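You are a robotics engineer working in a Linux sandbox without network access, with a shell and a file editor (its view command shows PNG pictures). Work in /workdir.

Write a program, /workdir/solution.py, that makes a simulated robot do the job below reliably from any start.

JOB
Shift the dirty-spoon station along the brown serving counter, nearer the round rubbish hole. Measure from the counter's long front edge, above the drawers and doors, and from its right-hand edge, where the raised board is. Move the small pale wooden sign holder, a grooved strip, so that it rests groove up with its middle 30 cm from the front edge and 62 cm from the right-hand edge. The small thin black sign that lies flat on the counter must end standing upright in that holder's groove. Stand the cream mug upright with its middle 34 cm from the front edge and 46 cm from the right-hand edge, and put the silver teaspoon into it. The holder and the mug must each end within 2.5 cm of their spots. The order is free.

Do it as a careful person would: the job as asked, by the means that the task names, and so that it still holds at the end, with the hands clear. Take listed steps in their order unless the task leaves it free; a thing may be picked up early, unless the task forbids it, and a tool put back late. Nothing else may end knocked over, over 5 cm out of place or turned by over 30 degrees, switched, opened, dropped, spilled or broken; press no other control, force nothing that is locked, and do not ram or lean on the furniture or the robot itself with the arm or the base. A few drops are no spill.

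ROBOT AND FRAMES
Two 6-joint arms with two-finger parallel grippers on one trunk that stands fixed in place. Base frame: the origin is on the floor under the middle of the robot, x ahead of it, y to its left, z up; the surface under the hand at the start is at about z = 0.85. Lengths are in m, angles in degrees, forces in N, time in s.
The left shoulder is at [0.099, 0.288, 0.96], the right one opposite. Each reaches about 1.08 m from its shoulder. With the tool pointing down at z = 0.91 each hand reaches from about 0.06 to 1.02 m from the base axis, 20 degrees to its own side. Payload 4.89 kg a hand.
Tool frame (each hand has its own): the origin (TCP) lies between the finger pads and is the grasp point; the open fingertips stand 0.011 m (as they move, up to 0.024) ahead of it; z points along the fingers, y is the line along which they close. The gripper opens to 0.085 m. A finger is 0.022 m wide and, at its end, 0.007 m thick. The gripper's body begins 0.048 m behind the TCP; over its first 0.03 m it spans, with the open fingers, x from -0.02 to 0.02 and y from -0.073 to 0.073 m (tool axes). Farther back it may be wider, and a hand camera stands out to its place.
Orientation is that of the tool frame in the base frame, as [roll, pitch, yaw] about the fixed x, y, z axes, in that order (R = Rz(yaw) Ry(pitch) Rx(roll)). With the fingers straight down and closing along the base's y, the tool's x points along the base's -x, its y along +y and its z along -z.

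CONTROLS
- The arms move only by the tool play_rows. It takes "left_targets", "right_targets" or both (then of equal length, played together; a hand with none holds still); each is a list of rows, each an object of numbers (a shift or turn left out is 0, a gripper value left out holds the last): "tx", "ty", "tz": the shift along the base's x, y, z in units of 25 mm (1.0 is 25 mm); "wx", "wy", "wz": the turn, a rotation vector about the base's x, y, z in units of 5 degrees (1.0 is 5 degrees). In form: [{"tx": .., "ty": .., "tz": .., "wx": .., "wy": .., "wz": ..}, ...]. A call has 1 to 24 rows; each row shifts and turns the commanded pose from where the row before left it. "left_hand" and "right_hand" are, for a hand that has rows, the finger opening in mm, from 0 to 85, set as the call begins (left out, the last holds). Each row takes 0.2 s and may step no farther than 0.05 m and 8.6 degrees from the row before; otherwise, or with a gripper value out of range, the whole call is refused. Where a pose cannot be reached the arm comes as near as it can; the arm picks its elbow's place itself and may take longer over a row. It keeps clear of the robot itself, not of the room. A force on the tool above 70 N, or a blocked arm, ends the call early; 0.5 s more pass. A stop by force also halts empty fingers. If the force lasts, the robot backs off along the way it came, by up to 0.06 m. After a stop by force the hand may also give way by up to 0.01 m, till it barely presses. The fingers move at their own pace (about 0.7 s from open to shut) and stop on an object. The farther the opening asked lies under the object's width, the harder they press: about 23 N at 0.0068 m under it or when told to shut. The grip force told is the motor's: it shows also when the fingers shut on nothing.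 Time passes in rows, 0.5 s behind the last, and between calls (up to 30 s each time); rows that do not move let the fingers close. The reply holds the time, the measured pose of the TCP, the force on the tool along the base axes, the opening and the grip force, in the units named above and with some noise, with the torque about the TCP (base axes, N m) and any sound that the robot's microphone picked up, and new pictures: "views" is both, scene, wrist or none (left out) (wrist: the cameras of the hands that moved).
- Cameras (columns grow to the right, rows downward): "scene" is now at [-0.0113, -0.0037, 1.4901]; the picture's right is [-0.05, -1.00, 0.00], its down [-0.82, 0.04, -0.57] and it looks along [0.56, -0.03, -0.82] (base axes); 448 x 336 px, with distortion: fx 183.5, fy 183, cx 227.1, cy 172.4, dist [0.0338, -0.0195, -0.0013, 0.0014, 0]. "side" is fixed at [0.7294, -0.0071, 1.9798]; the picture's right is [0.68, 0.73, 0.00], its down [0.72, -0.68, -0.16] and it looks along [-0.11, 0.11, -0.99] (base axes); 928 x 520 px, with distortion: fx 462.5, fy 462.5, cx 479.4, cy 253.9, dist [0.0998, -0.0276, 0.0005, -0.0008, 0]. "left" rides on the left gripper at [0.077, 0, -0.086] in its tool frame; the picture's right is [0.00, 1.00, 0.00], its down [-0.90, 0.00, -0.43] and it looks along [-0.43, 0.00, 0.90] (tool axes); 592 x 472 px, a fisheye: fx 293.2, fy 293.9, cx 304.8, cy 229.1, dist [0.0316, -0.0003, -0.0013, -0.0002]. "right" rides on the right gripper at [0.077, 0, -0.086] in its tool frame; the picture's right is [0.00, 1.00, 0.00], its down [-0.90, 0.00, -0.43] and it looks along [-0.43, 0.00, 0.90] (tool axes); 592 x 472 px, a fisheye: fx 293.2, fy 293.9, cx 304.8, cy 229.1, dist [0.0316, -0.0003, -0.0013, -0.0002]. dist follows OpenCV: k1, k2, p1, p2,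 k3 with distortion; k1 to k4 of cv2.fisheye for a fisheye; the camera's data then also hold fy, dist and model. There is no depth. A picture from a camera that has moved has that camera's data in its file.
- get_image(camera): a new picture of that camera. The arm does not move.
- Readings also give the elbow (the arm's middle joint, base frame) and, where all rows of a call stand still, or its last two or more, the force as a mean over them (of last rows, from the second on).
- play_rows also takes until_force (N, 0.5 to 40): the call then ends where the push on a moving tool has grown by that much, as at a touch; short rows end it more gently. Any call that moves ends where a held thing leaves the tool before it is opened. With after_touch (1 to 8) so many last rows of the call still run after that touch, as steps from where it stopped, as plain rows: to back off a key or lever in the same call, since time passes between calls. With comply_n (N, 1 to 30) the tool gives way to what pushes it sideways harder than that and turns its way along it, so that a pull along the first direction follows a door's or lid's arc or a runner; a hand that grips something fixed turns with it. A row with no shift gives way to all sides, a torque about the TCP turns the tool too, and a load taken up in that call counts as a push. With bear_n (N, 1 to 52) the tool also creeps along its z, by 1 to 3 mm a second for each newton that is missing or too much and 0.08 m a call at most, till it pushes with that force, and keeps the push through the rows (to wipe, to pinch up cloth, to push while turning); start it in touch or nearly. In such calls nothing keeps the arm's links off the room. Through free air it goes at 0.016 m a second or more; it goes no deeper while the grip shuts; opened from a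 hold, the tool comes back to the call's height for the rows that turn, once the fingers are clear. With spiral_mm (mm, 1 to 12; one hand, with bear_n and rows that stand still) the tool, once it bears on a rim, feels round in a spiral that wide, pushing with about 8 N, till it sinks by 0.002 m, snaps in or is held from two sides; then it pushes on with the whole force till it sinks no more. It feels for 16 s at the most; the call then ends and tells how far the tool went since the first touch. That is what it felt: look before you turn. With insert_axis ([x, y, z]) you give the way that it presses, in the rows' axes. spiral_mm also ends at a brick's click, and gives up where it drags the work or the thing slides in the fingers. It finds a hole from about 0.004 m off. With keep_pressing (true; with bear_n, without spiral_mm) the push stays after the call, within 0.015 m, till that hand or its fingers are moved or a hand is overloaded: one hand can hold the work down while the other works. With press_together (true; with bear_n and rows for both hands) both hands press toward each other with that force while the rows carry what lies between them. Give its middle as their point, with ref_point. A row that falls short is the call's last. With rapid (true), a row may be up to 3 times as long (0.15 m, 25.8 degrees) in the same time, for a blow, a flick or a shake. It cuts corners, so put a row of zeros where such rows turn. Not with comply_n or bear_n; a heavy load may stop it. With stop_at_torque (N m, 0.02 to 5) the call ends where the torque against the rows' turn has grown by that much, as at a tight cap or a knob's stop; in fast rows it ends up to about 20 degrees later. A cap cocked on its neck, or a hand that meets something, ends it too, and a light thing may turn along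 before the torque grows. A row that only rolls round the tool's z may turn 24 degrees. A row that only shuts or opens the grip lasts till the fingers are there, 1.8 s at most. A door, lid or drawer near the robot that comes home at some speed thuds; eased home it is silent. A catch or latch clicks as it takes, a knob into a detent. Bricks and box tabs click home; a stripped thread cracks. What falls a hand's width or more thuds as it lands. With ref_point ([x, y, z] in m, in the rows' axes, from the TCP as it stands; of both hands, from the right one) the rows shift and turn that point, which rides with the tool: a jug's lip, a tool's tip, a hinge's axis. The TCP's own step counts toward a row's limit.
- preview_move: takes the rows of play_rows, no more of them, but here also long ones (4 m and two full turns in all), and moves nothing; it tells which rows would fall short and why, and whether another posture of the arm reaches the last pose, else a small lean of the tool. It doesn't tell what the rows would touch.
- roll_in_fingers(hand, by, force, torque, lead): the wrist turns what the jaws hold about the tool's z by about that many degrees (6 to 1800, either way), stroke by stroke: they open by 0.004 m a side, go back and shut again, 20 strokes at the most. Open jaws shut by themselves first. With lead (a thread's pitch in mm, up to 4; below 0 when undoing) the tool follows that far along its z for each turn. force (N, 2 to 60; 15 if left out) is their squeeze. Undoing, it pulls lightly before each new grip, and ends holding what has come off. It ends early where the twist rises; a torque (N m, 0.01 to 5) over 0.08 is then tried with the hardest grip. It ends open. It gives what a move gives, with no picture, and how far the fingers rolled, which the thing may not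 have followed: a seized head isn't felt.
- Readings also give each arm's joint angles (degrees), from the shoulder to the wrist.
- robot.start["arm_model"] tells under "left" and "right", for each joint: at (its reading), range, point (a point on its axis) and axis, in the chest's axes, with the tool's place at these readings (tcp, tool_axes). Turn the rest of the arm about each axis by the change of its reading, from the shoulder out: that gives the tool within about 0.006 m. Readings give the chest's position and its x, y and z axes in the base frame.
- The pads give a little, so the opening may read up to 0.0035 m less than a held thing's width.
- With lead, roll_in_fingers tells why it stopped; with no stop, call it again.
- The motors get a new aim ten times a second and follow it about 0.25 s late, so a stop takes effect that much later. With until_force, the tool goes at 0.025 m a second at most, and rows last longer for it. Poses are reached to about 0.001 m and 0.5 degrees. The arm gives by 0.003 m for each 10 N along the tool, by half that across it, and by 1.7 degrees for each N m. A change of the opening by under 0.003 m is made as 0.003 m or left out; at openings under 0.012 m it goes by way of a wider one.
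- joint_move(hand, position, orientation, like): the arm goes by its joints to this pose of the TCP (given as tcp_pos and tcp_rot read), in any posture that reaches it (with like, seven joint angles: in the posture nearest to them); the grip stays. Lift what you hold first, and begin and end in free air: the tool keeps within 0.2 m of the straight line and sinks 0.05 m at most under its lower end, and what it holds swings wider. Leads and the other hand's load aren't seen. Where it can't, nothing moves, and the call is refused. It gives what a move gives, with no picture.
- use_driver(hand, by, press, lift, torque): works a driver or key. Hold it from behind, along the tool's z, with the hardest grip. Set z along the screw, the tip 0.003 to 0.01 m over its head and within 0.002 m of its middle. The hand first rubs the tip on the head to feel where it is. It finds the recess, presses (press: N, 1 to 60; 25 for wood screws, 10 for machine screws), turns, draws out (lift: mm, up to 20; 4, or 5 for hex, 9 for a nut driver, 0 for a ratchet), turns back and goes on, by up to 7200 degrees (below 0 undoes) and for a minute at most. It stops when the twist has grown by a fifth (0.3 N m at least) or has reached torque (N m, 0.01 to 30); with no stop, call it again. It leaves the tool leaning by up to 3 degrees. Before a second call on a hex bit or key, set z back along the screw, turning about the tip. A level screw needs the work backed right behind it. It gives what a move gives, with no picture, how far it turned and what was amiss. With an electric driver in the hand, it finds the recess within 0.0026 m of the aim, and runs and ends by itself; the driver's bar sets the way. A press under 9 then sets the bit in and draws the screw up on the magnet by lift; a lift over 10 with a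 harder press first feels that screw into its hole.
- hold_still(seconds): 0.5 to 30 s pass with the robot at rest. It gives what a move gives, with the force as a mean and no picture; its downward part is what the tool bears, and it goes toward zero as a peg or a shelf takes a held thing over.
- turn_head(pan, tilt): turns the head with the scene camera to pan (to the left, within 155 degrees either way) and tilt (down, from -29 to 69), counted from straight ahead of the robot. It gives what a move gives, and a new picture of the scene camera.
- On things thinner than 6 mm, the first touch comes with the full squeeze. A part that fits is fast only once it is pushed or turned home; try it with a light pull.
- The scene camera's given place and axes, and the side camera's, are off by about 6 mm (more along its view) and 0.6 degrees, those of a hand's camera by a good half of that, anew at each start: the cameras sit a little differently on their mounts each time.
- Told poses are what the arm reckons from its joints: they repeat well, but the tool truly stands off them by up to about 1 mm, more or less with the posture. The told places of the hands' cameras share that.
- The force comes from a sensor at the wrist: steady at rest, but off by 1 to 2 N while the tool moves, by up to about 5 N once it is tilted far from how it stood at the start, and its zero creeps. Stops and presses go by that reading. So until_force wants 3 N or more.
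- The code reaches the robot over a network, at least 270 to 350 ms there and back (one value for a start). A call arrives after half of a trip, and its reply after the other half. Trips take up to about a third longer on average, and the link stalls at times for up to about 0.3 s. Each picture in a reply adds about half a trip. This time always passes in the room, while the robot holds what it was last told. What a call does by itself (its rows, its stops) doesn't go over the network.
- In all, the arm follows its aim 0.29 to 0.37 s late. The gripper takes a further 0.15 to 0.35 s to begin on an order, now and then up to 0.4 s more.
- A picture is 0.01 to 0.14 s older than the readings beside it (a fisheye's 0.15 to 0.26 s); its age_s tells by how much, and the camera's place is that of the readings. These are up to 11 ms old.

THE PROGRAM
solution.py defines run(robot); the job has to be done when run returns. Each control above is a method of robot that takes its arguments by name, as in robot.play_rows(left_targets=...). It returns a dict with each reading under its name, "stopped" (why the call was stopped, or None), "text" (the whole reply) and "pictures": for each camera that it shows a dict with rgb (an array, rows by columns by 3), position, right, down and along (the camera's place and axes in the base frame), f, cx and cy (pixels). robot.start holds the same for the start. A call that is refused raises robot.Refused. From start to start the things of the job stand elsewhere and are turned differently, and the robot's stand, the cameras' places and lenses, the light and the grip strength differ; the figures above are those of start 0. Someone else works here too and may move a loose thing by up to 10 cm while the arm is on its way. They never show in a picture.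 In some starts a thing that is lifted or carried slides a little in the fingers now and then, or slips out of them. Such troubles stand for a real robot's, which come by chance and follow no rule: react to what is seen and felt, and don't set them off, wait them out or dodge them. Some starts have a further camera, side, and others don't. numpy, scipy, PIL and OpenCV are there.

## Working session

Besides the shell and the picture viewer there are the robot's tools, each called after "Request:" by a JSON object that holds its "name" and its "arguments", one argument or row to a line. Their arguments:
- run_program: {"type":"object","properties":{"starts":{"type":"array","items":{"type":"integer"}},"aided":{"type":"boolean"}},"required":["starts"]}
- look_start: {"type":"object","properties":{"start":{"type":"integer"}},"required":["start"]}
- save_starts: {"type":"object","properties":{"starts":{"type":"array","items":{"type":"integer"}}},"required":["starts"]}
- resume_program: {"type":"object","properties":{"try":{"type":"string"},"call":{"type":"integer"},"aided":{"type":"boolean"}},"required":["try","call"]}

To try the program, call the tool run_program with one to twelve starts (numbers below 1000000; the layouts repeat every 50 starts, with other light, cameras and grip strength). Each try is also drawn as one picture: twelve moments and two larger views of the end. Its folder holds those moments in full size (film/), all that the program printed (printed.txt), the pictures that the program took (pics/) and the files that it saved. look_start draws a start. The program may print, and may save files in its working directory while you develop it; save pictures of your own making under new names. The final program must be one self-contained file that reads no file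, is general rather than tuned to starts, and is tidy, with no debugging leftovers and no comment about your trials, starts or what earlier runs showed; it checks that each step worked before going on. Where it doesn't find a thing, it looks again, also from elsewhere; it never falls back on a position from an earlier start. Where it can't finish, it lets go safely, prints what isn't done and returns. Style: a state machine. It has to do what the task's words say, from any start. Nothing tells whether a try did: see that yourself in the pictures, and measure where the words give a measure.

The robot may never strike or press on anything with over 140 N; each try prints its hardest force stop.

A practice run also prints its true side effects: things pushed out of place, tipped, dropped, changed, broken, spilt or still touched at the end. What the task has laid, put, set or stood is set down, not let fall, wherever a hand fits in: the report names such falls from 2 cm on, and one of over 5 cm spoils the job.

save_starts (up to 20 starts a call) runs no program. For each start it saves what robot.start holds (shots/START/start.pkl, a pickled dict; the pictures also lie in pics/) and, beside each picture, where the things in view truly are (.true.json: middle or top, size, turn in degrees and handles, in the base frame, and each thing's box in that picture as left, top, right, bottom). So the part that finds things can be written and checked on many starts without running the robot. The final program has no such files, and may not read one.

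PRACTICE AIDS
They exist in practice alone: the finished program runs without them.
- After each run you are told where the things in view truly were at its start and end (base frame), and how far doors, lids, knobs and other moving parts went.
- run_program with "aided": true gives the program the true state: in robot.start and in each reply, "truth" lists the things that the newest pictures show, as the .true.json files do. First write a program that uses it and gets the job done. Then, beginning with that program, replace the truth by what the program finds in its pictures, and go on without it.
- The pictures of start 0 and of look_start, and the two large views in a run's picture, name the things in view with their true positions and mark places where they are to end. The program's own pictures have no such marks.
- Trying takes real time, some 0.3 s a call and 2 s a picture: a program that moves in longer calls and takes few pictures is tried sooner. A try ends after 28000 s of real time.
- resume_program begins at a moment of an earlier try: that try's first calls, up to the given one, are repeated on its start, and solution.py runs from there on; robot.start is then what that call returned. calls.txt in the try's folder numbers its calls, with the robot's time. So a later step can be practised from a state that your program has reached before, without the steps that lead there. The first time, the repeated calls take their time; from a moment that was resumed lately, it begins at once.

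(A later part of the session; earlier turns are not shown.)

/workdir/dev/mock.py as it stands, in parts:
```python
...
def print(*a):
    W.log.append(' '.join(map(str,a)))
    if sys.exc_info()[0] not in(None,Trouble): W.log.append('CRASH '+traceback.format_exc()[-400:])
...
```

Request:
{"name": "run_program", "arguments": {
  "starts": [30,31,32,33,34,35,36,37,38,39],
  "aided": false
}}

```text
start 30: the program ran to its end; ended at 274 s after 145 calls; force stops 0; side effects: none; picture: runs/021_start30/film.png
truly, at the start (base frame, m): sign holder middle [0.512, 0.221, 0.859], turned -82.0 degrees; middle counter top top [0.813, -0.035, 0.85], turned -45.0 degrees; dirty spoons sign middle [0.418, 0.022, 0.851], turned -45.0 degrees; dirty spoons holder groove top [0.512, 0.221, 0.857], turned -82.0 degrees; dirty spoon mug middle [0.592, 0.211, 0.894], turned -3.0 degrees; teaspoon middle [0.678, -0.214, 0.855], turned 77.0 degrees; iced doughnut middle [0.704, 0.303, 0.906], turned 165.0 degrees; iced doughnut middle [0.755, 0.303, 0.931]; sugar sachet middle [0.458, 0.447, 0.895], turned -28.0 degrees; iced doughnut middle [0.699, 0.305, 0.875], turned -45.0 degrees; sugar sachet middle [0.449, 0.437, 0.884], turned -17.0 degrees; cinnamon sachet middle [0.472, 0.451, 0.889], turned -59.0 degrees; sweetener sachet middle [0.441, 0.458, 0.899], turned -103.0 degrees; sweetener sachet middle [0.439, 0.457, 0.894], turned -88.0 degrees; demerara sachet middle [0.461, 0.458, 0.89], turned 42.0 degrees; cinnamon sachet middle [0.47, 0.46, 0.89], turned -23.0 degrees
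truly, at the end (base frame, m): sign holder middle [0.801, -0.077, 0.859], turned -45.0 degrees; middle counter top top [0.813, -0.035, 0.85], turned -45.0 degrees; dirty spoons sign middle [0.8, -0.076, 0.896], turned -45.0 degrees; dirty spoons holder groove top [0.801, -0.077, 0.857], turned -45.0 degrees; dirty spoon mug middle [0.947, -0.164, 0.894], turned 15.0 degrees; teaspoon middle [0.965, -0.146, 0.912], turned -170.0 degrees; mini doughnut middle [0.984, -0.034, 0.876], turned 137.0 degrees; mini doughnut middle [1.027, -0.047, 0.876], turned -107.0 degrees; gingerbread biscuit middle [0.954, 0.081, 0.868], turned -67.0 degrees; gingerbread biscuit middle [0.883, 0.134, 0.872], turned -44.0 degrees; mini doughnut middle [1.015, -0.004, 0.868], turned -72.0 degrees; mini doughnut middle [1.01, 0.033, 0.886], turned 170.0 degrees; gingerbread biscuit middle [0.849, 0.16, 0.874], turned -42.0 degrees; mini doughnut middle [1.049, -0.076, 0.88], turned 14.0 degrees; stale mini doughnut middle [1.042, -0.005, 0.884]; gingerbread biscuit middle [0.938, 0.123, 0.87], turned -53.0 degrees
truly, parts that move: top counter drawer slides from 0 (shut) to 380 (open) mm: 0 at the start, 0 to 0 on the way, 0 at the end; crockery cupboard door turns from 0 (shut) to 90 (open) degrees: 0 at the start, 0 to 0 on the way, 0 at the end; sachet jar clip turns from 0 (shut) to 150 (open) degrees: 150 at the start, 150 to 150 on the way, 150 at the end; middle counter drawer slides from 0 (shut) to 380 (open) mm: 0 at the start, 0 to 0 on the way, 0 at the end
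Done: the mug and the holder are on their spots, with the spoon and the sign in them.

start 31: the program ran to its end; ended at 263 s after 148 calls; force stops 0; side effects: none; picture: runs/021_start31/film.png
truly, at the start (base frame, m): sign holder middle [0.512, 0.221, 0.859], turned -82.0 degrees; middle counter top top [0.813, -0.035, 0.85], turned -45.0 degrees; dirty spoons sign middle [0.418, 0.022, 0.851], turned -45.0 degrees; dirty spoons holder groove top [0.512, 0.221, 0.857], turned -82.0 degrees; dirty spoon mug middle [0.592, 0.211, 0.894], turned -3.0 degrees; teaspoon middle [0.689, -0.206, 0.855], turned 152.0 degrees; sugar sachet middle [0.458, 0.447, 0.895], turned -28.0 degrees; sweetener sachet middle [0.441, 0.458, 0.899], turned -103.0 degrees; cinnamon sachet middle [0.472, 0.451, 0.889], turned -59.0 degrees; sugar sachet middle [0.449, 0.437, 0.884], turned -17.0 degrees; sweetener sachet middle [0.439, 0.457, 0.894], turned -88.0 degrees; cinnamon sachet middle [0.47, 0.46, 0.89], turned -23.0 degrees; demerara sachet middle [0.461, 0.458, 0.89], turned 42.0 degrees; iced doughnut middle [0.704, 0.303, 0.906], turned 165.0 degrees; sugar sachet middle [0.458, 0.469, 0.889], turned 16.0 degrees; sachet jar clip middle [0.411, 0.437, 0.882], turned to 150.0 degrees (shut 0.0, open 150.0)
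truly, at the end (base frame, m): sign holder middle [0.802, -0.079, 0.859], turned -45.0 degrees; middle counter top top [0.813, -0.035, 0.85], turned -45.0 degrees; dirty spoons sign middle [0.8, -0.077, 0.896], turned -45.0 degrees; dirty spoons holder groove top [0.802, -0.079, 0.857], turned -45.0 degrees; dirty spoon mug middle [0.946, -0.165, 0.894], turned 14.0 degrees; teaspoon middle [0.966, -0.145, 0.912], turned -165.0 degrees; mini doughnut middle [0.984, -0.034, 0.876], turned 137.0 degrees; mini doughnut middle [1.027, -0.047, 0.876], turned -107.0 degrees; gingerbread biscuit middle [0.954, 0.081, 0.868], turned -67.0 degrees; gingerbread biscuit middle [0.883, 0.134, 0.872], turned -44.0 degrees; mini doughnut middle [1.015, -0.004, 0.868], turned -72.0 degrees; mini doughnut middle [1.01, 0.033, 0.886], turned 170.0 degrees; gingerbread biscuit middle [0.849, 0.16, 0.874], turned -42.0 degrees; mini doughnut middle [1.049, -0.076, 0.88], turned 14.0 degrees; stale mini doughnut middle [1.042, -0.005, 0.884]; gingerbread biscuit middle [0.938, 0.123, 0.87], turned -53.0 degrees
truly, parts that move: sachet jar clip turns from 0 (shut) to 150 (open) degrees: 150 at the start, 150 to 150 on the way, 150 at the end; top counter drawer slides from 0 (shut) to 380 (open) mm: 0 at the start, 0 to 0 on the way, 0 at the end; middle counter drawer slides from 0 (shut) to 380 (open) mm: 0 at the start, 0 to 0 on the way, 0 at the end
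Done: the mug and the holder are on their spots, with the spoon and the sign in them.

start 32: the program ran to its end; ended at 296 s after 167 calls; force stops 0; side effects: none; picture: runs/021_start32/film.png
truly, at the start (base frame, m): sign holder middle [0.441, 0.292, 0.859], turned -82.0 degrees; middle counter top top [0.742, 0.035, 0.85], turned -45.0 degrees; dirty spoons sign middle [0.347, 0.093, 0.851], turned -45.0 degrees; dirty spoons holder groove top [0.441, 0.292, 0.857], turned -82.0 degrees; dirty spoon mug middle [0.522, 0.282, 0.894], turned -3.0 degrees; teaspoon middle [0.591, -0.109, 0.855], turned 29.0 degrees; iced doughnut middle [0.685, 0.373, 0.931]; iced doughnut middle [0.634, 0.373, 0.906], turned 165.0 degrees; iced doughnut middle [0.689, 0.434, 0.904], turned -55.0 degrees; iced doughnut middle [0.628, 0.375, 0.875], turned -45.0 degrees; glass milk jug middle [0.515, 0.636, 0.944], turned -62.0 degrees; sugar sachet middle [0.387, 0.518, 0.895], turned -28.0 degrees; cinnamon sachet middle [0.401, 0.522, 0.889], turned -59.0 degrees; cinnamon sachet middle [0.4, 0.531, 0.89], turned -23.0 degrees; demerara sachet middle [0.39, 0.529, 0.89], turned 42.0 degrees; sweetener sachet middle [0.371, 0.529, 0.899], turned -103.0 degrees
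truly, at the end (base frame, m): sign holder middle [0.731, -0.007, 0.859], turned -45.0 degrees; middle counter top top [0.742, 0.035, 0.85], turned -45.0 degrees; dirty spoons sign middle [0.73, -0.005, 0.896], turned -45.0 degrees; dirty spoons holder groove top [0.731, -0.007, 0.857], turned -45.0 degrees; dirty spoon mug middle [0.868, -0.095, 0.894], turned 8.0 degrees; teaspoon middle [0.887, -0.077, 0.913], turned -165.0 degrees; mini doughnut middle [0.913, 0.037, 0.876], turned 137.0 degrees; mini doughnut middle [0.956, 0.024, 0.876], turned -107.0 degrees; gingerbread biscuit middle [0.883, 0.152, 0.868], turned -67.0 degrees; gingerbread biscuit middle [0.812, 0.205, 0.872], turned -44.0 degrees; mini doughnut middle [0.944, 0.067, 0.868], turned -72.0 degrees; mini doughnut middle [0.94, 0.104, 0.886], turned 170.0 degrees; mini doughnut middle [0.978, -0.006, 0.88], turned 14.0 degrees; gingerbread biscuit middle [0.779, 0.231, 0.874], turned -42.0 degrees; stale mini doughnut middle [0.971, 0.066, 0.884]; gingerbread biscuit middle [0.867, 0.194, 0.87], turned -53.0 degrees
truly, parts that move: top counter drawer slides from 0 (shut) to 380 (open) mm: 0 at the start, 0 to 0 on the way, 0 at the end; dispenser tap turns from 0 (shut) to 90 (open) degrees: 0 at the start, 0 to 0 on the way, 0 at the end; crockery cupboard door turns from 0 (shut) to 90 (open) degrees: 0 at the start, 0 to 0 on the way, 0 at the end; sachet jar clip turns from 0 (shut) to 150 (open) degrees: 150 at the start, 150 to 150 on the way, 150 at the end; middle counter drawer slides from 0 (shut) to 380 (open) mm: 0 at the start, 0 to 0 on the way, 0 at the end
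Done: the mug and the holder are on their spots, with the spoon and the sign in them.

start 33: the program ran to its end; ended at 333 s after 197 calls; force stops 0; side effects: none; picture: runs/021_start33/film.png
truly, at the start (base frame, m): sign holder middle [0.441, 0.292, 0.859], turned -82.0 degrees; middle counter top top [0.742, 0.035, 0.85], turned -45.0 degrees; dirty spoons sign middle [0.347, 0.093, 0.851], turned -45.0 degrees; dirty spoons holder groove top [0.441, 0.292, 0.857], turned -82.0 degrees; dirty spoon mug middle [0.522, 0.282, 0.894], turned -3.0 degrees; teaspoon middle [0.624, -0.134, 0.855], turned 99.0 degrees; sugar sachet middle [0.387, 0.518, 0.895], turned -28.0 degrees; iced doughnut middle [0.634, 0.373, 0.906], turned 165.0 degrees; sweetener sachet middle [0.371, 0.529, 0.899], turned -103.0 degrees; cinnamon sachet middle [0.401, 0.522, 0.889], turned -59.0 degrees; sugar sachet middle [0.378, 0.508, 0.884], turned -17.0 degrees; sweetener sachet middle [0.368, 0.528, 0.894], turned -88.0 degrees; demerara sachet middle [0.39, 0.529, 0.89], turned 42.0 degrees; iced doughnut middle [0.685, 0.373, 0.931]; cinnamon sachet middle [0.4, 0.531, 0.89], turned -23.0 degrees; sugar sachet middle [0.388, 0.54, 0.889], turned 16.0 degrees
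truly, at the end (base frame, m): sign holder middle [0.729, -0.007, 0.859], turned -45.0 degrees; middle counter top top [0.742, 0.035, 0.85], turned -45.0 degrees; dirty spoons sign middle [0.727, -0.007, 0.896], turned -45.0 degrees; dirty spoons holder groove top [0.729, -0.007, 0.857], turned -45.0 degrees; dirty spoon mug middle [0.867, -0.095, 0.894], turned 11.0 degrees; teaspoon middle [0.886, -0.075, 0.911], turned -164.0 degrees; mini doughnut middle [0.913, 0.037, 0.876], turned 137.0 degrees; mini doughnut middle [0.956, 0.024, 0.876], turned -107.0 degrees; gingerbread biscuit middle [0.883, 0.152, 0.868], turned -67.0 degrees; gingerbread biscuit middle [0.812, 0.205, 0.872], turned -44.0 degrees; mini doughnut middle [0.944, 0.067, 0.868], turned -72.0 degrees; mini doughnut middle [0.94, 0.104, 0.886], turned 170.0 degrees; gingerbread biscuit middle [0.779, 0.231, 0.874], turned -42.0 degrees; mini doughnut middle [0.978, -0.006, 0.88], turned 14.0 degrees; stale mini doughnut middle [0.971, 0.066, 0.884]; gingerbread biscuit middle [0.867, 0.194, 0.87], turned -53.0 degrees
truly, parts that move: dispenser tap turns from 0 (shut) to 90 (open) degrees: 0 at the start, 0 to 0 on the way, 0 at the end; top counter drawer slides from 0 (shut) to 380 (open) mm: 0 at the start, 0 to 0 on the way, 0 at the end; sachet jar clip turns from 0 (shut) to 150 (open) degrees: 150 at the start, 150 to 150 on the way, 150 at the end; middle counter drawer slides from 0 (shut) to 380 (open) mm: 0 at the start, 0 to 0 on the way, 0 at the end
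move_holder: the holder is no longer where it was seen
Done: the mug and the holder are on their spots, with the spoon and the sign in them.

start 34: the program ran to its end; ended at 263 s after 153 calls; force stops 0; side effects: none; picture: runs/021_start34/film.png
truly, at the start (base frame, m): sign holder middle [0.441, 0.292, 0.859], turned -82.0 degrees; middle counter top top [0.742, 0.035, 0.85], turned -45.0 degrees; dirty spoons sign middle [0.347, 0.093, 0.851], turned -45.0 degrees; dirty spoons holder groove top [0.441, 0.292, 0.857], turned -82.0 degrees; dirty spoon mug middle [0.522, 0.282, 0.894], turned -3.0 degrees; teaspoon middle [0.589, -0.115, 0.855], turned 134.0 degrees; sugar sachet middle [0.387, 0.518, 0.895], turned -28.0 degrees; sweetener sachet middle [0.371, 0.529, 0.899], turned -103.0 degrees; cinnamon sachet middle [0.401, 0.522, 0.889], turned -59.0 degrees; sugar sachet middle [0.378, 0.508, 0.884], turned -17.0 degrees; sweetener sachet middle [0.368, 0.528, 0.894], turned -88.0 degrees; demerara sachet middle [0.39, 0.529, 0.89], turned 42.0 degrees; cinnamon sachet middle [0.4, 0.531, 0.89], turned -23.0 degrees; iced doughnut middle [0.634, 0.373, 0.906], turned 165.0 degrees; sugar sachet middle [0.388, 0.54, 0.889], turned 16.0 degrees; sachet jar clip middle [0.34, 0.508, 0.882], turned to 150.0 degrees (shut 0.0, open 150.0)
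truly, at the end (base frame, m): sign holder middle [0.729, -0.008, 0.859], turned -44.0 degrees; middle counter top top [0.742, 0.035, 0.85], turned -45.0 degrees; dirty spoons sign middle [0.729, -0.007, 0.896], turned -45.0 degrees; dirty spoons holder groove top [0.729, -0.008, 0.857], turned -44.0 degrees; dirty spoon mug middle [0.868, -0.096, 0.894], turned 7.0 degrees; teaspoon middle [0.886, -0.074, 0.911], turned -160.0 degrees; mini doughnut middle [0.913, 0.037, 0.876], turned 137.0 degrees; mini doughnut middle [0.956, 0.024, 0.876], turned -107.0 degrees; gingerbread biscuit middle [0.883, 0.152, 0.868], turned -67.0 degrees; gingerbread biscuit middle [0.812, 0.205, 0.872], turned -44.0 degrees; mini doughnut middle [0.944, 0.067, 0.868], turned -72.0 degrees; mini doughnut middle [0.94, 0.104, 0.886], turned 170.0 degrees; mini doughnut middle [0.978, -0.006, 0.88], turned 14.0 degrees; gingerbread biscuit middle [0.779, 0.231, 0.874], turned -42.0 degrees; stale mini doughnut middle [0.971, 0.066, 0.884]; gingerbread biscuit middle [0.867, 0.194, 0.87], turned -53.0 degrees
truly, parts that move: sachet jar clip turns from 0 (shut) to 150 (open) degrees: 150 at the start, 150 to 150 on the way, 150 at the end; dispenser tap turns from 0 (shut) to 90 (open) degrees: 0 at the start, 0 to 0 on the way, 0 at the end; top counter drawer slides from 0 (shut) to 380 (open) mm: 0 at the start, 0 to 0 on the way, 0 at the end; middle counter drawer slides from 0 (shut) to 380 (open) mm: 0 at the start, 0 to 0 on the way, 0 at the end
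Done: the mug and the holder are on their spots, with the spoon and the sign in them.

start 35: the program ran to its end; ended at 368 s after 193 calls; force stops 0; side effects: none; picture: runs/021_start35/film.png
truly, at the start (base frame, m): sign holder middle [0.477, 0.256, 0.859], turned -82.0 degrees; middle counter top top [0.778, 0.0, 0.85], turned -45.0 degrees; dirty spoons sign middle [0.383, 0.057, 0.851], turned -45.0 degrees; dirty spoons holder groove top [0.477, 0.256, 0.857], turned -82.0 degrees; dirty spoon mug middle [0.557, 0.246, 0.894], turned -3.0 degrees; teaspoon middle [0.617, -0.182, 0.855], turned 65.0 degrees; iced doughnut middle [0.72, 0.338, 0.931]; iced doughnut middle [0.669, 0.338, 0.906], turned 165.0 degrees; iced doughnut middle [0.725, 0.399, 0.904], turned -55.0 degrees; iced doughnut middle [0.663, 0.34, 0.875], turned -45.0 degrees; sugar sachet middle [0.423, 0.483, 0.895], turned -28.0 degrees; glass milk jug middle [0.55, 0.6, 0.944], turned -62.0 degrees; cinnamon sachet middle [0.436, 0.487, 0.889], turned -59.0 degrees; cinnamon sachet middle [0.435, 0.495, 0.89], turned -23.0 degrees; demerara sachet middle [0.425, 0.494, 0.89], turned 42.0 degrees; sweetener sachet middle [0.406, 0.494, 0.899], turned -103.0 degrees
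truly, at the end (base frame, m): sign holder middle [0.765, -0.041, 0.859], turned -44.0 degrees; middle counter top top [0.778, 0.0, 0.85], turned -45.0 degrees; dirty spoons sign middle [0.764, -0.039, 0.896], turned -44.0 degrees; dirty spoons holder groove top [0.765, -0.041, 0.857], turned -44.0 degrees; dirty spoon mug middle [0.9, -0.129, 0.894], turned 4.0 degrees; teaspoon middle [0.923, -0.108, 0.913], turned -162.0 degrees; mini doughnut middle [0.948, 0.001, 0.876], turned 137.0 degrees; mini doughnut middle [0.991, -0.012, 0.876], turned -107.0 degrees; gingerbread biscuit middle [0.919, 0.116, 0.868], turned -67.0 degrees; gingerbread biscuit middle [0.848, 0.17, 0.872], turned -44.0 degrees; mini doughnut middle [0.98, 0.031, 0.868], turned -72.0 degrees; mini doughnut middle [0.975, 0.069, 0.886], turned 170.0 degrees; gingerbread biscuit middle [0.814, 0.195, 0.874], turned -42.0 degrees; mini doughnut middle [1.013, -0.041, 0.88], turned 14.0 degrees; stale mini doughnut middle [1.007, 0.031, 0.884]; gingerbread biscuit middle [0.903, 0.159, 0.87], turned -53.0 degrees
truly, parts that move: top counter drawer slides from 0 (shut) to 380 (open) mm: 0 at the start, 0 to 0 on the way, 0 at the end; crockery cupboard door turns from 0 (shut) to 90 (open) degrees: 0 at the start, 0 to 0 on the way, 0 at the end; sachet jar clip turns from 0 (shut) to 150 (open) degrees: 150 at the start, 150 to 150 on the way, 150 at the end; middle counter drawer slides from 0 (shut) to 380 (open) mm: 0 at the start, 0 to 0 on the way, 0 at the end
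Done: the mug and the holder are on their spots, with the spoon and the sign in them.

start 36: the program ran to its end; ended at 328 s after 174 calls; force stops 0; side effects: none; picture: runs/021_start36/film.png
truly, at the start (base frame, m): sign holder middle [0.477, 0.256, 0.859], turned -82.0 degrees; middle counter top top [0.778, 0.0, 0.85], turned -45.0 degrees; dirty spoons sign middle [0.383, 0.057, 0.851], turned -45.0 degrees; dirty spoons holder groove top [0.477, 0.256, 0.857], turned -82.0 degrees; dirty spoon mug middle [0.557, 0.246, 0.894], turned -3.0 degrees; teaspoon middle [0.634, -0.144, 0.855], turned 8.0 degrees; iced doughnut middle [0.669, 0.338, 0.906], turned 165.0 degrees; sugar sachet middle [0.423, 0.483, 0.895], turned -28.0 degrees; sweetener sachet middle [0.406, 0.494, 0.899], turned -103.0 degrees; iced doughnut middle [0.72, 0.338, 0.931]; cinnamon sachet middle [0.436, 0.487, 0.889], turned -59.0 degrees; sugar sachet middle [0.414, 0.473, 0.884], turned -17.0 degrees; sweetener sachet middle [0.404, 0.492, 0.894], turned -88.0 degrees; demerara sachet middle [0.425, 0.494, 0.89], turned 42.0 degrees; cinnamon sachet middle [0.435, 0.495, 0.89], turned -23.0 degrees; sachet jar clip middle [0.375, 0.472, 0.882], turned to 150.0 degrees (shut 0.0, open 150.0)
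truly, at the end (base frame, m): sign holder middle [0.765, -0.042, 0.859], turned -45.0 degrees; middle counter top top [0.778, 0.0, 0.85], turned -45.0 degrees; dirty spoons sign middle [0.763, -0.04, 0.896], turned -45.0 degrees; dirty spoons holder groove top [0.765, -0.042, 0.857], turned -45.0 degrees; dirty spoon mug middle [0.903, -0.131, 0.894], turned 8.0 degrees; teaspoon middle [0.923, -0.12, 0.912], turned 169.0 degrees; mini doughnut middle [0.948, 0.001, 0.876], turned 137.0 degrees; mini doughnut middle [0.991, -0.012, 0.876], turned -107.0 degrees; gingerbread biscuit middle [0.919, 0.116, 0.868], turned -67.0 degrees; gingerbread biscuit middle [0.848, 0.17, 0.872], turned -44.0 degrees; mini doughnut middle [0.98, 0.031, 0.868], turned -72.0 degrees; mini doughnut middle [0.975, 0.069, 0.886], turned 170.0 degrees; gingerbread biscuit middle [0.814, 0.195, 0.874], turned -42.0 degrees; mini doughnut middle [1.013, -0.041, 0.88], turned 14.0 degrees; stale mini doughnut middle [1.007, 0.031, 0.884]; gingerbread biscuit middle [0.903, 0.159, 0.87], turned -53.0 degrees
truly, parts that move: sachet jar clip turns from 0 (shut) to 150 (open) degrees: 150 at the start, 150 to 150 on the way, 150 at the end; top counter drawer slides from 0 (shut) to 380 (open) mm: 0 at the start, 0 to 0 on the way, 0 at the end; middle counter drawer slides from 0 (shut) to 380 (open) mm: 0 at the start, 0 to 0 on the way, 0 at the end
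Done: the mug and the holder are on their spots, with the spoon and the sign in them.

start 37: the program ran to its end; ended at 457 s after 243 calls; force stops 0; side effects: none; picture: runs/021_start37/film.png
truly, at the start (base frame, m): sign holder middle [0.477, 0.256, 0.859], turned -82.0 degrees; middle counter top top [0.778, 0.0, 0.85], turned -45.0 degrees; dirty spoons sign middle [0.383, 0.057, 0.851], turned -45.0 degrees; dirty spoons holder groove top [0.477, 0.256, 0.857], turned -82.0 degrees; dirty spoon mug middle [0.557, 0.246, 0.894], turned -3.0 degrees; teaspoon middle [0.631, -0.135, 0.855], turned -27.0 degrees; iced doughnut middle [0.669, 0.338, 0.906], turned 165.0 degrees; sugar sachet middle [0.423, 0.483, 0.895], turned -28.0 degrees; iced doughnut middle [0.72, 0.338, 0.931]; cinnamon sachet middle [0.436, 0.487, 0.889], turned -59.0 degrees; sweetener sachet middle [0.406, 0.494, 0.899], turned -103.0 degrees; sugar sachet middle [0.414, 0.473, 0.884], turned -17.0 degrees; cinnamon sachet middle [0.435, 0.495, 0.89], turned -23.0 degrees; demerara sachet middle [0.425, 0.494, 0.89], turned 42.0 degrees; sweetener sachet middle [0.404, 0.492, 0.894], turned -88.0 degrees; sugar sachet middle [0.423, 0.505, 0.889], turned 16.0 degrees
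truly, at the end (base frame, m): sign holder middle [0.764, -0.043, 0.859], turned -45.0 degrees; middle counter top top [0.778, 0.0, 0.85], turned -45.0 degrees; dirty spoons sign middle [0.766, -0.045, 0.896], turned -45.0 degrees; dirty spoons holder groove top [0.764, -0.043, 0.857], turned -45.0 degrees; dirty spoon mug middle [0.903, -0.131, 0.894], turned 9.0 degrees; teaspoon middle [0.923, -0.112, 0.912], turned -166.0 degrees; mini doughnut middle [0.948, 0.001, 0.876], turned 137.0 degrees; mini doughnut middle [0.991, -0.012, 0.876], turned -107.0 degrees; gingerbread biscuit middle [0.919, 0.116, 0.868], turned -67.0 degrees; gingerbread biscuit middle [0.848, 0.17, 0.872], turned -44.0 degrees; mini doughnut middle [0.98, 0.031, 0.868], turned -72.0 degrees; mini doughnut middle [0.975, 0.069, 0.886], turned 170.0 degrees; mini doughnut middle [1.013, -0.041, 0.88], turned 14.0 degrees; gingerbread biscuit middle [0.814, 0.195, 0.874], turned -42.0 degrees; stale mini doughnut middle [1.007, 0.031, 0.884]; gingerbread biscuit middle [0.903, 0.159, 0.87], turned -53.0 degrees
truly, parts that move: top counter drawer slides from 0 (shut) to 380 (open) mm: 0 at the start, 0 to 0 on the way, 0 at the end; sachet jar clip turns from 0 (shut) to 150 (open) degrees: 150 at the start, 150 to 150 on the way, 150 at the end; middle counter drawer slides from 0 (shut) to 380 (open) mm: 0 at the start, 0 to 0 on the way, 0 at the end
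slide_sign: the sign is no longer where it was seen
stand_sign: the sign has left the fingers
Done: the mug and the holder are on their spots, with the spoon and the sign in them.

start 38: the program ran to its end; ended at 298 s after 165 calls; force stops 0; side effects: none; picture: runs/021_start38/film.png
truly, at the start (base frame, m): sign holder middle [0.441, 0.292, 0.859], turned -82.0 degrees; middle counter top top [0.742, 0.035, 0.85], turned -45.0 degrees; dirty spoons sign middle [0.347, 0.093, 0.851], turned -45.0 degrees; dirty spoons holder groove top [0.441, 0.292, 0.857], turned -82.0 degrees; dirty spoon mug middle [0.522, 0.282, 0.894], turned -3.0 degrees; teaspoon middle [0.555, -0.111, 0.855], turned -1.0 degrees; iced doughnut middle [0.634, 0.373, 0.906], turned 165.0 degrees; iced doughnut middle [0.685, 0.373, 0.931]; iced doughnut middle [0.699, 0.313, 0.906], turned -125.0 degrees; iced doughnut middle [0.628, 0.375, 0.875], turned -45.0 degrees; iced doughnut middle [0.689, 0.434, 0.904], turned -55.0 degrees; sugar sachet middle [0.387, 0.518, 0.895], turned -28.0 degrees; cinnamon sachet middle [0.401, 0.522, 0.889], turned -59.0 degrees; sugar sachet middle [0.378, 0.508, 0.884], turned -17.0 degrees; iced doughnut middle [0.706, 0.316, 0.876], turned 25.0 degrees; sweetener sachet middle [0.371, 0.529, 0.899], turned -103.0 degrees
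truly, at the end (base frame, m): sign holder middle [0.73, -0.007, 0.859], turned -45.0 degrees; middle counter top top [0.742, 0.035, 0.85], turned -45.0 degrees; dirty spoons sign middle [0.729, -0.006, 0.896], turned -45.0 degrees; dirty spoons holder groove top [0.73, -0.007, 0.857], turned -45.0 degrees; dirty spoon mug middle [0.867, -0.094, 0.894], turned 7.0 degrees; teaspoon middle [0.888, -0.077, 0.912], turned -170.0 degrees; mini doughnut middle [0.913, 0.037, 0.876], turned 137.0 degrees; mini doughnut middle [0.956, 0.024, 0.876], turned -107.0 degrees; gingerbread biscuit middle [0.883, 0.152, 0.868], turned -67.0 degrees; gingerbread biscuit middle [0.812, 0.205, 0.872], turned -44.0 degrees; mini doughnut middle [0.944, 0.067, 0.868], turned -72.0 degrees; mini doughnut middle [0.94, 0.104, 0.886], turned 170.0 degrees; gingerbread biscuit middle [0.779, 0.231, 0.874], turned -42.0 degrees; mini doughnut middle [0.978, -0.006, 0.88], turned 14.0 degrees; stale mini doughnut middle [0.971, 0.066, 0.884]; gingerbread biscuit middle [0.867, 0.194, 0.87], turned -53.0 degrees
truly, parts that move: dispenser tap turns from 0 (shut) to 90 (open) degrees: 0 at the start, 0 to 0 on the way, 0 at the end; top counter drawer slides from 0 (shut) to 380 (open) mm: 0 at the start, 0 to 0 on the way, 0 at the end; crockery cupboard door turns from 0 (shut) to 90 (open) degrees: 0 at the start, 0 to 0 on the way, 0 at the end; sachet jar clip turns from 0 (shut) to 150 (open) degrees: 150 at the start, 150 to 150 on the way, 150 at the end; middle counter drawer slides from 0 (shut) to 380 (open) mm: 0 at the start, 0 to 0 on the way, 0 at the end
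Done: the mug and the holder are on their spots, with the spoon and the sign in them.

start 39: the program ran to its end; ended at 306 s after 163 calls; force stops 0; side effects: none; picture: runs/021_start39/film.png
truly, at the start (base frame, m): sign holder middle [0.547, 0.256, 0.859], turned -82.0 degrees; middle counter top top [0.849, 0.0, 0.85], turned -45.0 degrees; dirty spoons sign middle [0.453, 0.057, 0.851], turned -45.0 degrees; dirty spoons holder groove top [0.547, 0.256, 0.857], turned -82.0 degrees; dirty spoon mug middle [0.628, 0.246, 0.894], turned -3.0 degrees; teaspoon middle [0.702, -0.107, 0.855], turned -57.0 degrees; iced doughnut middle [0.74, 0.338, 0.906], turned 165.0 degrees; iced doughnut middle [0.791, 0.338, 0.931]; sugar sachet middle [0.493, 0.483, 0.895], turned -28.0 degrees; cinnamon sachet middle [0.507, 0.487, 0.889], turned -59.0 degrees; sweetener sachet middle [0.477, 0.494, 0.899], turned -103.0 degrees; cinnamon sachet middle [0.506, 0.495, 0.89], turned -23.0 degrees; demerara sachet middle [0.496, 0.494, 0.89], turned 42.0 degrees; sugar sachet middle [0.484, 0.473, 0.884], turned -17.0 degrees; sweetener sachet middle [0.474, 0.492, 0.894], turned -88.0 degrees; sugar sachet middle [0.494, 0.505, 0.889], turned 16.0 degrees
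truly, at the end (base frame, m): sign holder middle [0.836, -0.042, 0.859], turned -45.0 degrees; middle counter top top [0.849, 0.0, 0.85], turned -45.0 degrees; dirty spoons sign middle [0.835, -0.041, 0.896], turned -45.0 degrees; dirty spoons holder groove top [0.836, -0.042, 0.857], turned -45.0 degrees; dirty spoon mug middle [0.984, -0.128, 0.894], turned 20.0 degrees; teaspoon middle [1.0, -0.107, 0.911], turned -165.0 degrees; mini doughnut middle [1.019, 0.001, 0.876], turned 137.0 degrees; mini doughnut middle [1.062, -0.012, 0.876], turned -107.0 degrees; gingerbread biscuit middle [0.989, 0.116, 0.868], turned -67.0 degrees; gingerbread biscuit middle [0.918, 0.17, 0.872], turned -44.0 degrees; mini doughnut middle [1.05, 0.031, 0.868], turned -72.0 degrees; mini doughnut middle [1.046, 0.069, 0.886], turned 170.0 degrees; gingerbread biscuit middle [0.885, 0.195, 0.874], turned -42.0 degrees; mini doughnut middle [1.084, -0.041, 0.88], turned 14.0 degrees; stale mini doughnut middle [1.077, 0.031, 0.884]; gingerbread biscuit middle [0.973, 0.159, 0.87], turned -53.0 degrees
truly, parts that move: top counter drawer slides from 0 (shut) to 380 (open) mm: 0 at the start, 0 to 0 on the way, 0 at the end; sachet jar clip turns from 0 (shut) to 150 (open) degrees: 150 at the start, 150 to 150 on the way, 150 at the end; middle counter drawer slides from 0 (shut) to 380 (open) mm: 0 at the start, 0 to 0 on the way, 0 at the end
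move_mug: the mug is no longer where it was seen
Done: the mug and the holder are on their spots, with the spoon and the sign in them.
```

```bash
cd /workdir/dev; cmp ../solution.py ../runs/021_start30/solution.py && echo same; ls ../runs/021_start37 ../runs/021_start37/film | tr '\n' ' '; echo; python3 - <<'E'
import numpy as np,cv2
# start: counter top point, holder, sign, mug, mug yaw, spoon (true end places from the run's report)
D={30:((.813,-.035),(.801,-.077),(.8,-.076),(.947,-.164),15,(.965,-.146)),31:((.813,-.035),(.802,-.079),(.8,-.077),(.946,-.165),14,(.966,-.145)),
32:((.742,.035),(.731,-.007),(.73,-.005),(.868,-.095),8,(.887,-.077)),33:((.742,.035),(.729,-.007),(.727,-.007),(.867,-.095),11,(.886,-.075)),
34:((.742,.035),(.729,-.008),(.729,-.007),(.868,-.096),7,(.886,-.074)),35:((.778,0),(.765,-.041),(.764,-.039),(.9,-.129),4,(.923,-.108)),
36:((.778,0),(.765,-.042),(.763,-.04),(.903,-.131),8,(.923,-.12)),37:((.778,0),(.764,-.043),(.766,-.045),(.903,-.131),9,(.923,-.112)),
38:((.742,.035),(.73,-.007),(.729,-.006),(.867,-.094),7,(.888,-.077)),39:((.849,0),(.836,-.042),(.835,-.041),(.984,-.128),20,(1.0,-.107))}
h=lambda a:np.array([np.cos(np.radians(a)),np.sin(np.radians(a))]); u,v=h(45),h(135); n=lambda x:round(float(np.linalg.norm(x))*1000)
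for k,(c,H,S,M,y,P) in D.items():
    c,H,S,M,P=map(np.array,(c,H,S,M,P)); ax=M-.0135*h(y-90)
    print(k,'holder',n(H-(c-.04*u-.02*v)),'mug with handle',n(M-(c-.18*v)),'mug axis',n(ax-(c-.18*v)),'sign-holder',n(S-H),'spoon-axis',n(P-ax))
import glob
ims=[cv2.resize(cv2.imread(sorted(glob.glob(f'/workdir/runs/021_start{k}/pics/*.png'))[-1])[40:330,40:460],None,fx=.85,fy=.85,interpolation=cv2.INTER_AREA) for k in D]
for k,i in zip(D,ims): cv2.putText(i,str(k),(6,22),0,.7,(255,255,255),2)
ims+=[ims[0]*0]*2
cv2.imwrite('/workdir/v/d.png',np.vstack([np.hstack(ims[i:i+4]) for i in(0,4,8)]))
E
grep -n -i "left the tool\|thud" ../runs/021_start3*/calls.txt | cut -c1-300
```

```text
same
../runs/021_start37: calls.txt film film.png pics printed.txt solution.py  ../runs/021_start37/film: 00_0s.png 01_26s.png 02_43s.png 03_70s.png 04_98s.png 05_129s.png 06_156s.png 07_204s.png 08_251s.png 09_320s.png 10_379s.png 11_457s.png 
30 holder 2 mug with handle 7 mug axis 12 sign-holder 1 spoon-axis 22
31 holder 4 mug with handle 6 mug axis 11 sign-holder 3 spoon-axis 24
32 holder 3 mug with handle 3 mug axis 11 sign-holder 2 spoon-axis 21
33 holder 1 mug with handle 4 mug axis 12 sign-holder 2 spoon-axis 23
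34 holder 1 mug with handle 4 mug axis 10 sign-holder 1 spoon-axis 21
35 holder 2 mug with handle 6 mug axis 13 sign-holder 2 spoon-axis 25
36 holder 1 mug with handle 4 mug axis 11 sign-holder 3 spoon-axis 22
37 holder 1 mug with handle 4 mug axis 11 sign-holder 3 spoon-axis 23
38 holder 2 mug with handle 3 mug axis 12 sign-holder 1 spoon-axis 23
39 holder 1 mug with handle 8 mug axis 12 sign-holder 1 spoon-axis 22
```

View /workdir/v/d.png

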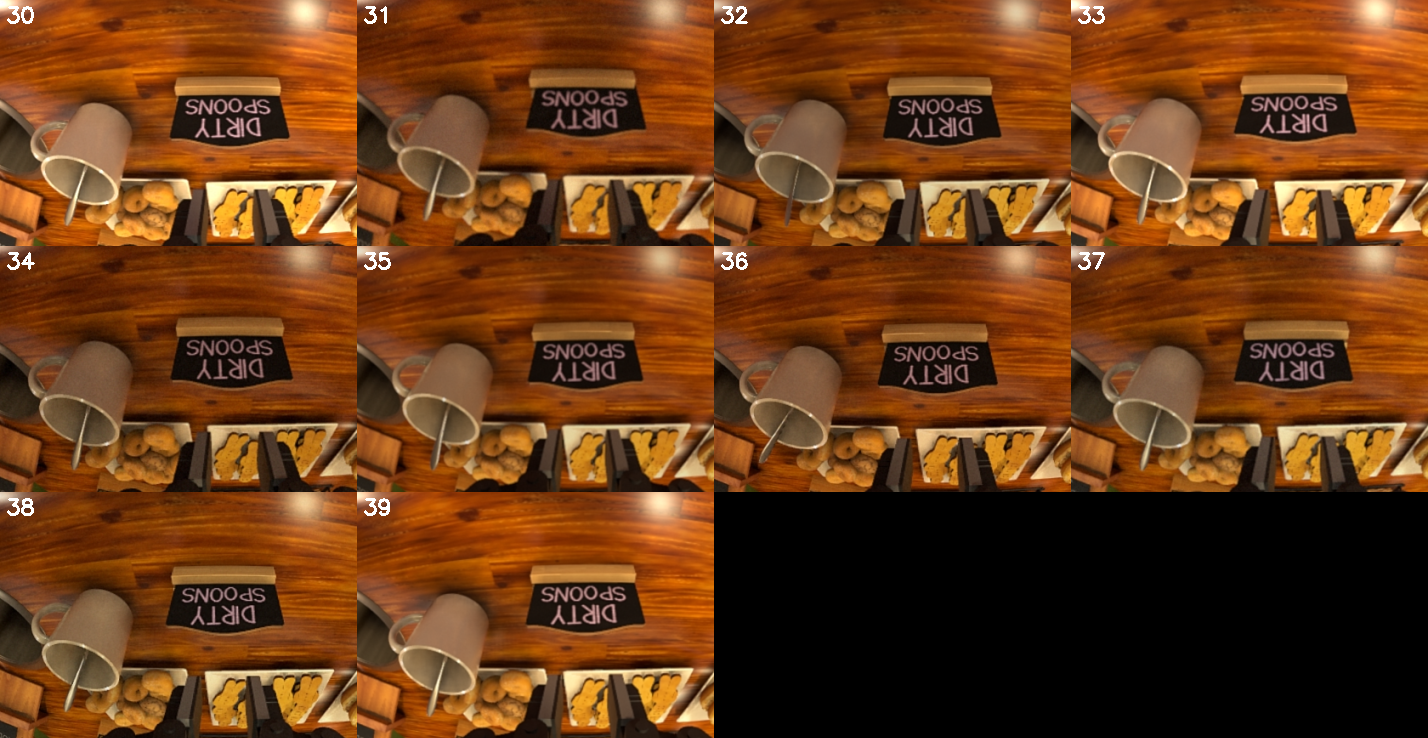

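View /workdir/runs/021_start37/film.png

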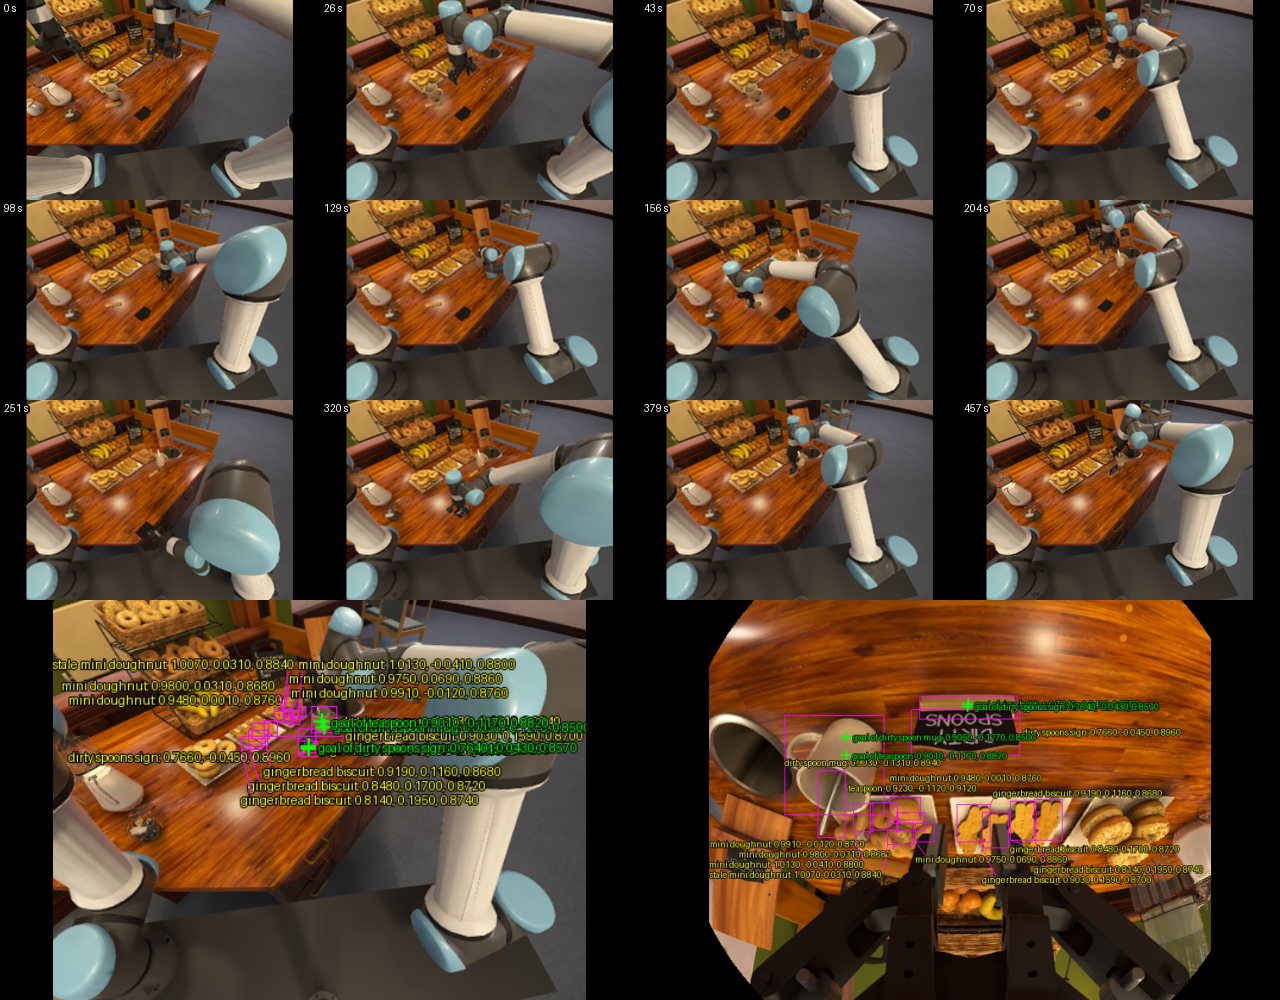

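```bash
cd /workdir && ls -la solution.py && wc -l solution.py && python3 -m py_compile solution.py && echo compiles && ls -d */ | head -40 && find . -path '*021*' -name printed.txt | sort | while read f; do echo "== $f"; cat "$f" | cut -c1-200 | head -30; done
```

```text
-rw-r--r-- 1 agent agent 79158 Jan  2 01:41 solution.py
1537 solution.py
compiles
__pycache__/
dev/
pics/
runs/
shots/
start0/
v/
== ./runs/021_start30/printed.txt
Done: the mug and the holder are on their spots, with the spoon and the sign in them.
== ./runs/021_start31/printed.txt
Done: the mug and the holder are on their spots, with the spoon and the sign in them.
== ./runs/021_start32/printed.txt
Done: the mug and the holder are on their spots, with the spoon and the sign in them.
== ./runs/021_start33/printed.txt
move_holder: the holder is no longer where it was seen
Done: the mug and the holder are on their spots, with the spoon and the sign in them.
== ./runs/021_start34/printed.txt
Done: the mug and the holder are on their spots, with the spoon and the sign in them.
== ./runs/021_start35/printed.txt
Done: the mug and the holder are on their spots, with the spoon and the sign in them.
== ./runs/021_start36/printed.txt
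Done: the mug and the holder are on their spots, with the spoon and the sign in them.
== ./runs/021_start37/printed.txt
slide_sign: the sign is no longer where it was seen
stand_sign: the sign has left the fingers
Done: the mug and the holder are on their spots, with the spoon and the sign in them.
== ./runs/021_start38/printed.txt
Done: the mug and the holder are on their spots, with the spoon and the sign in them.
== ./runs/021_start39/printed.txt
move_mug: the mug is no longer where it was seen
Done: the mug and the holder are on their spots, with the spoon and the sign in them.
```

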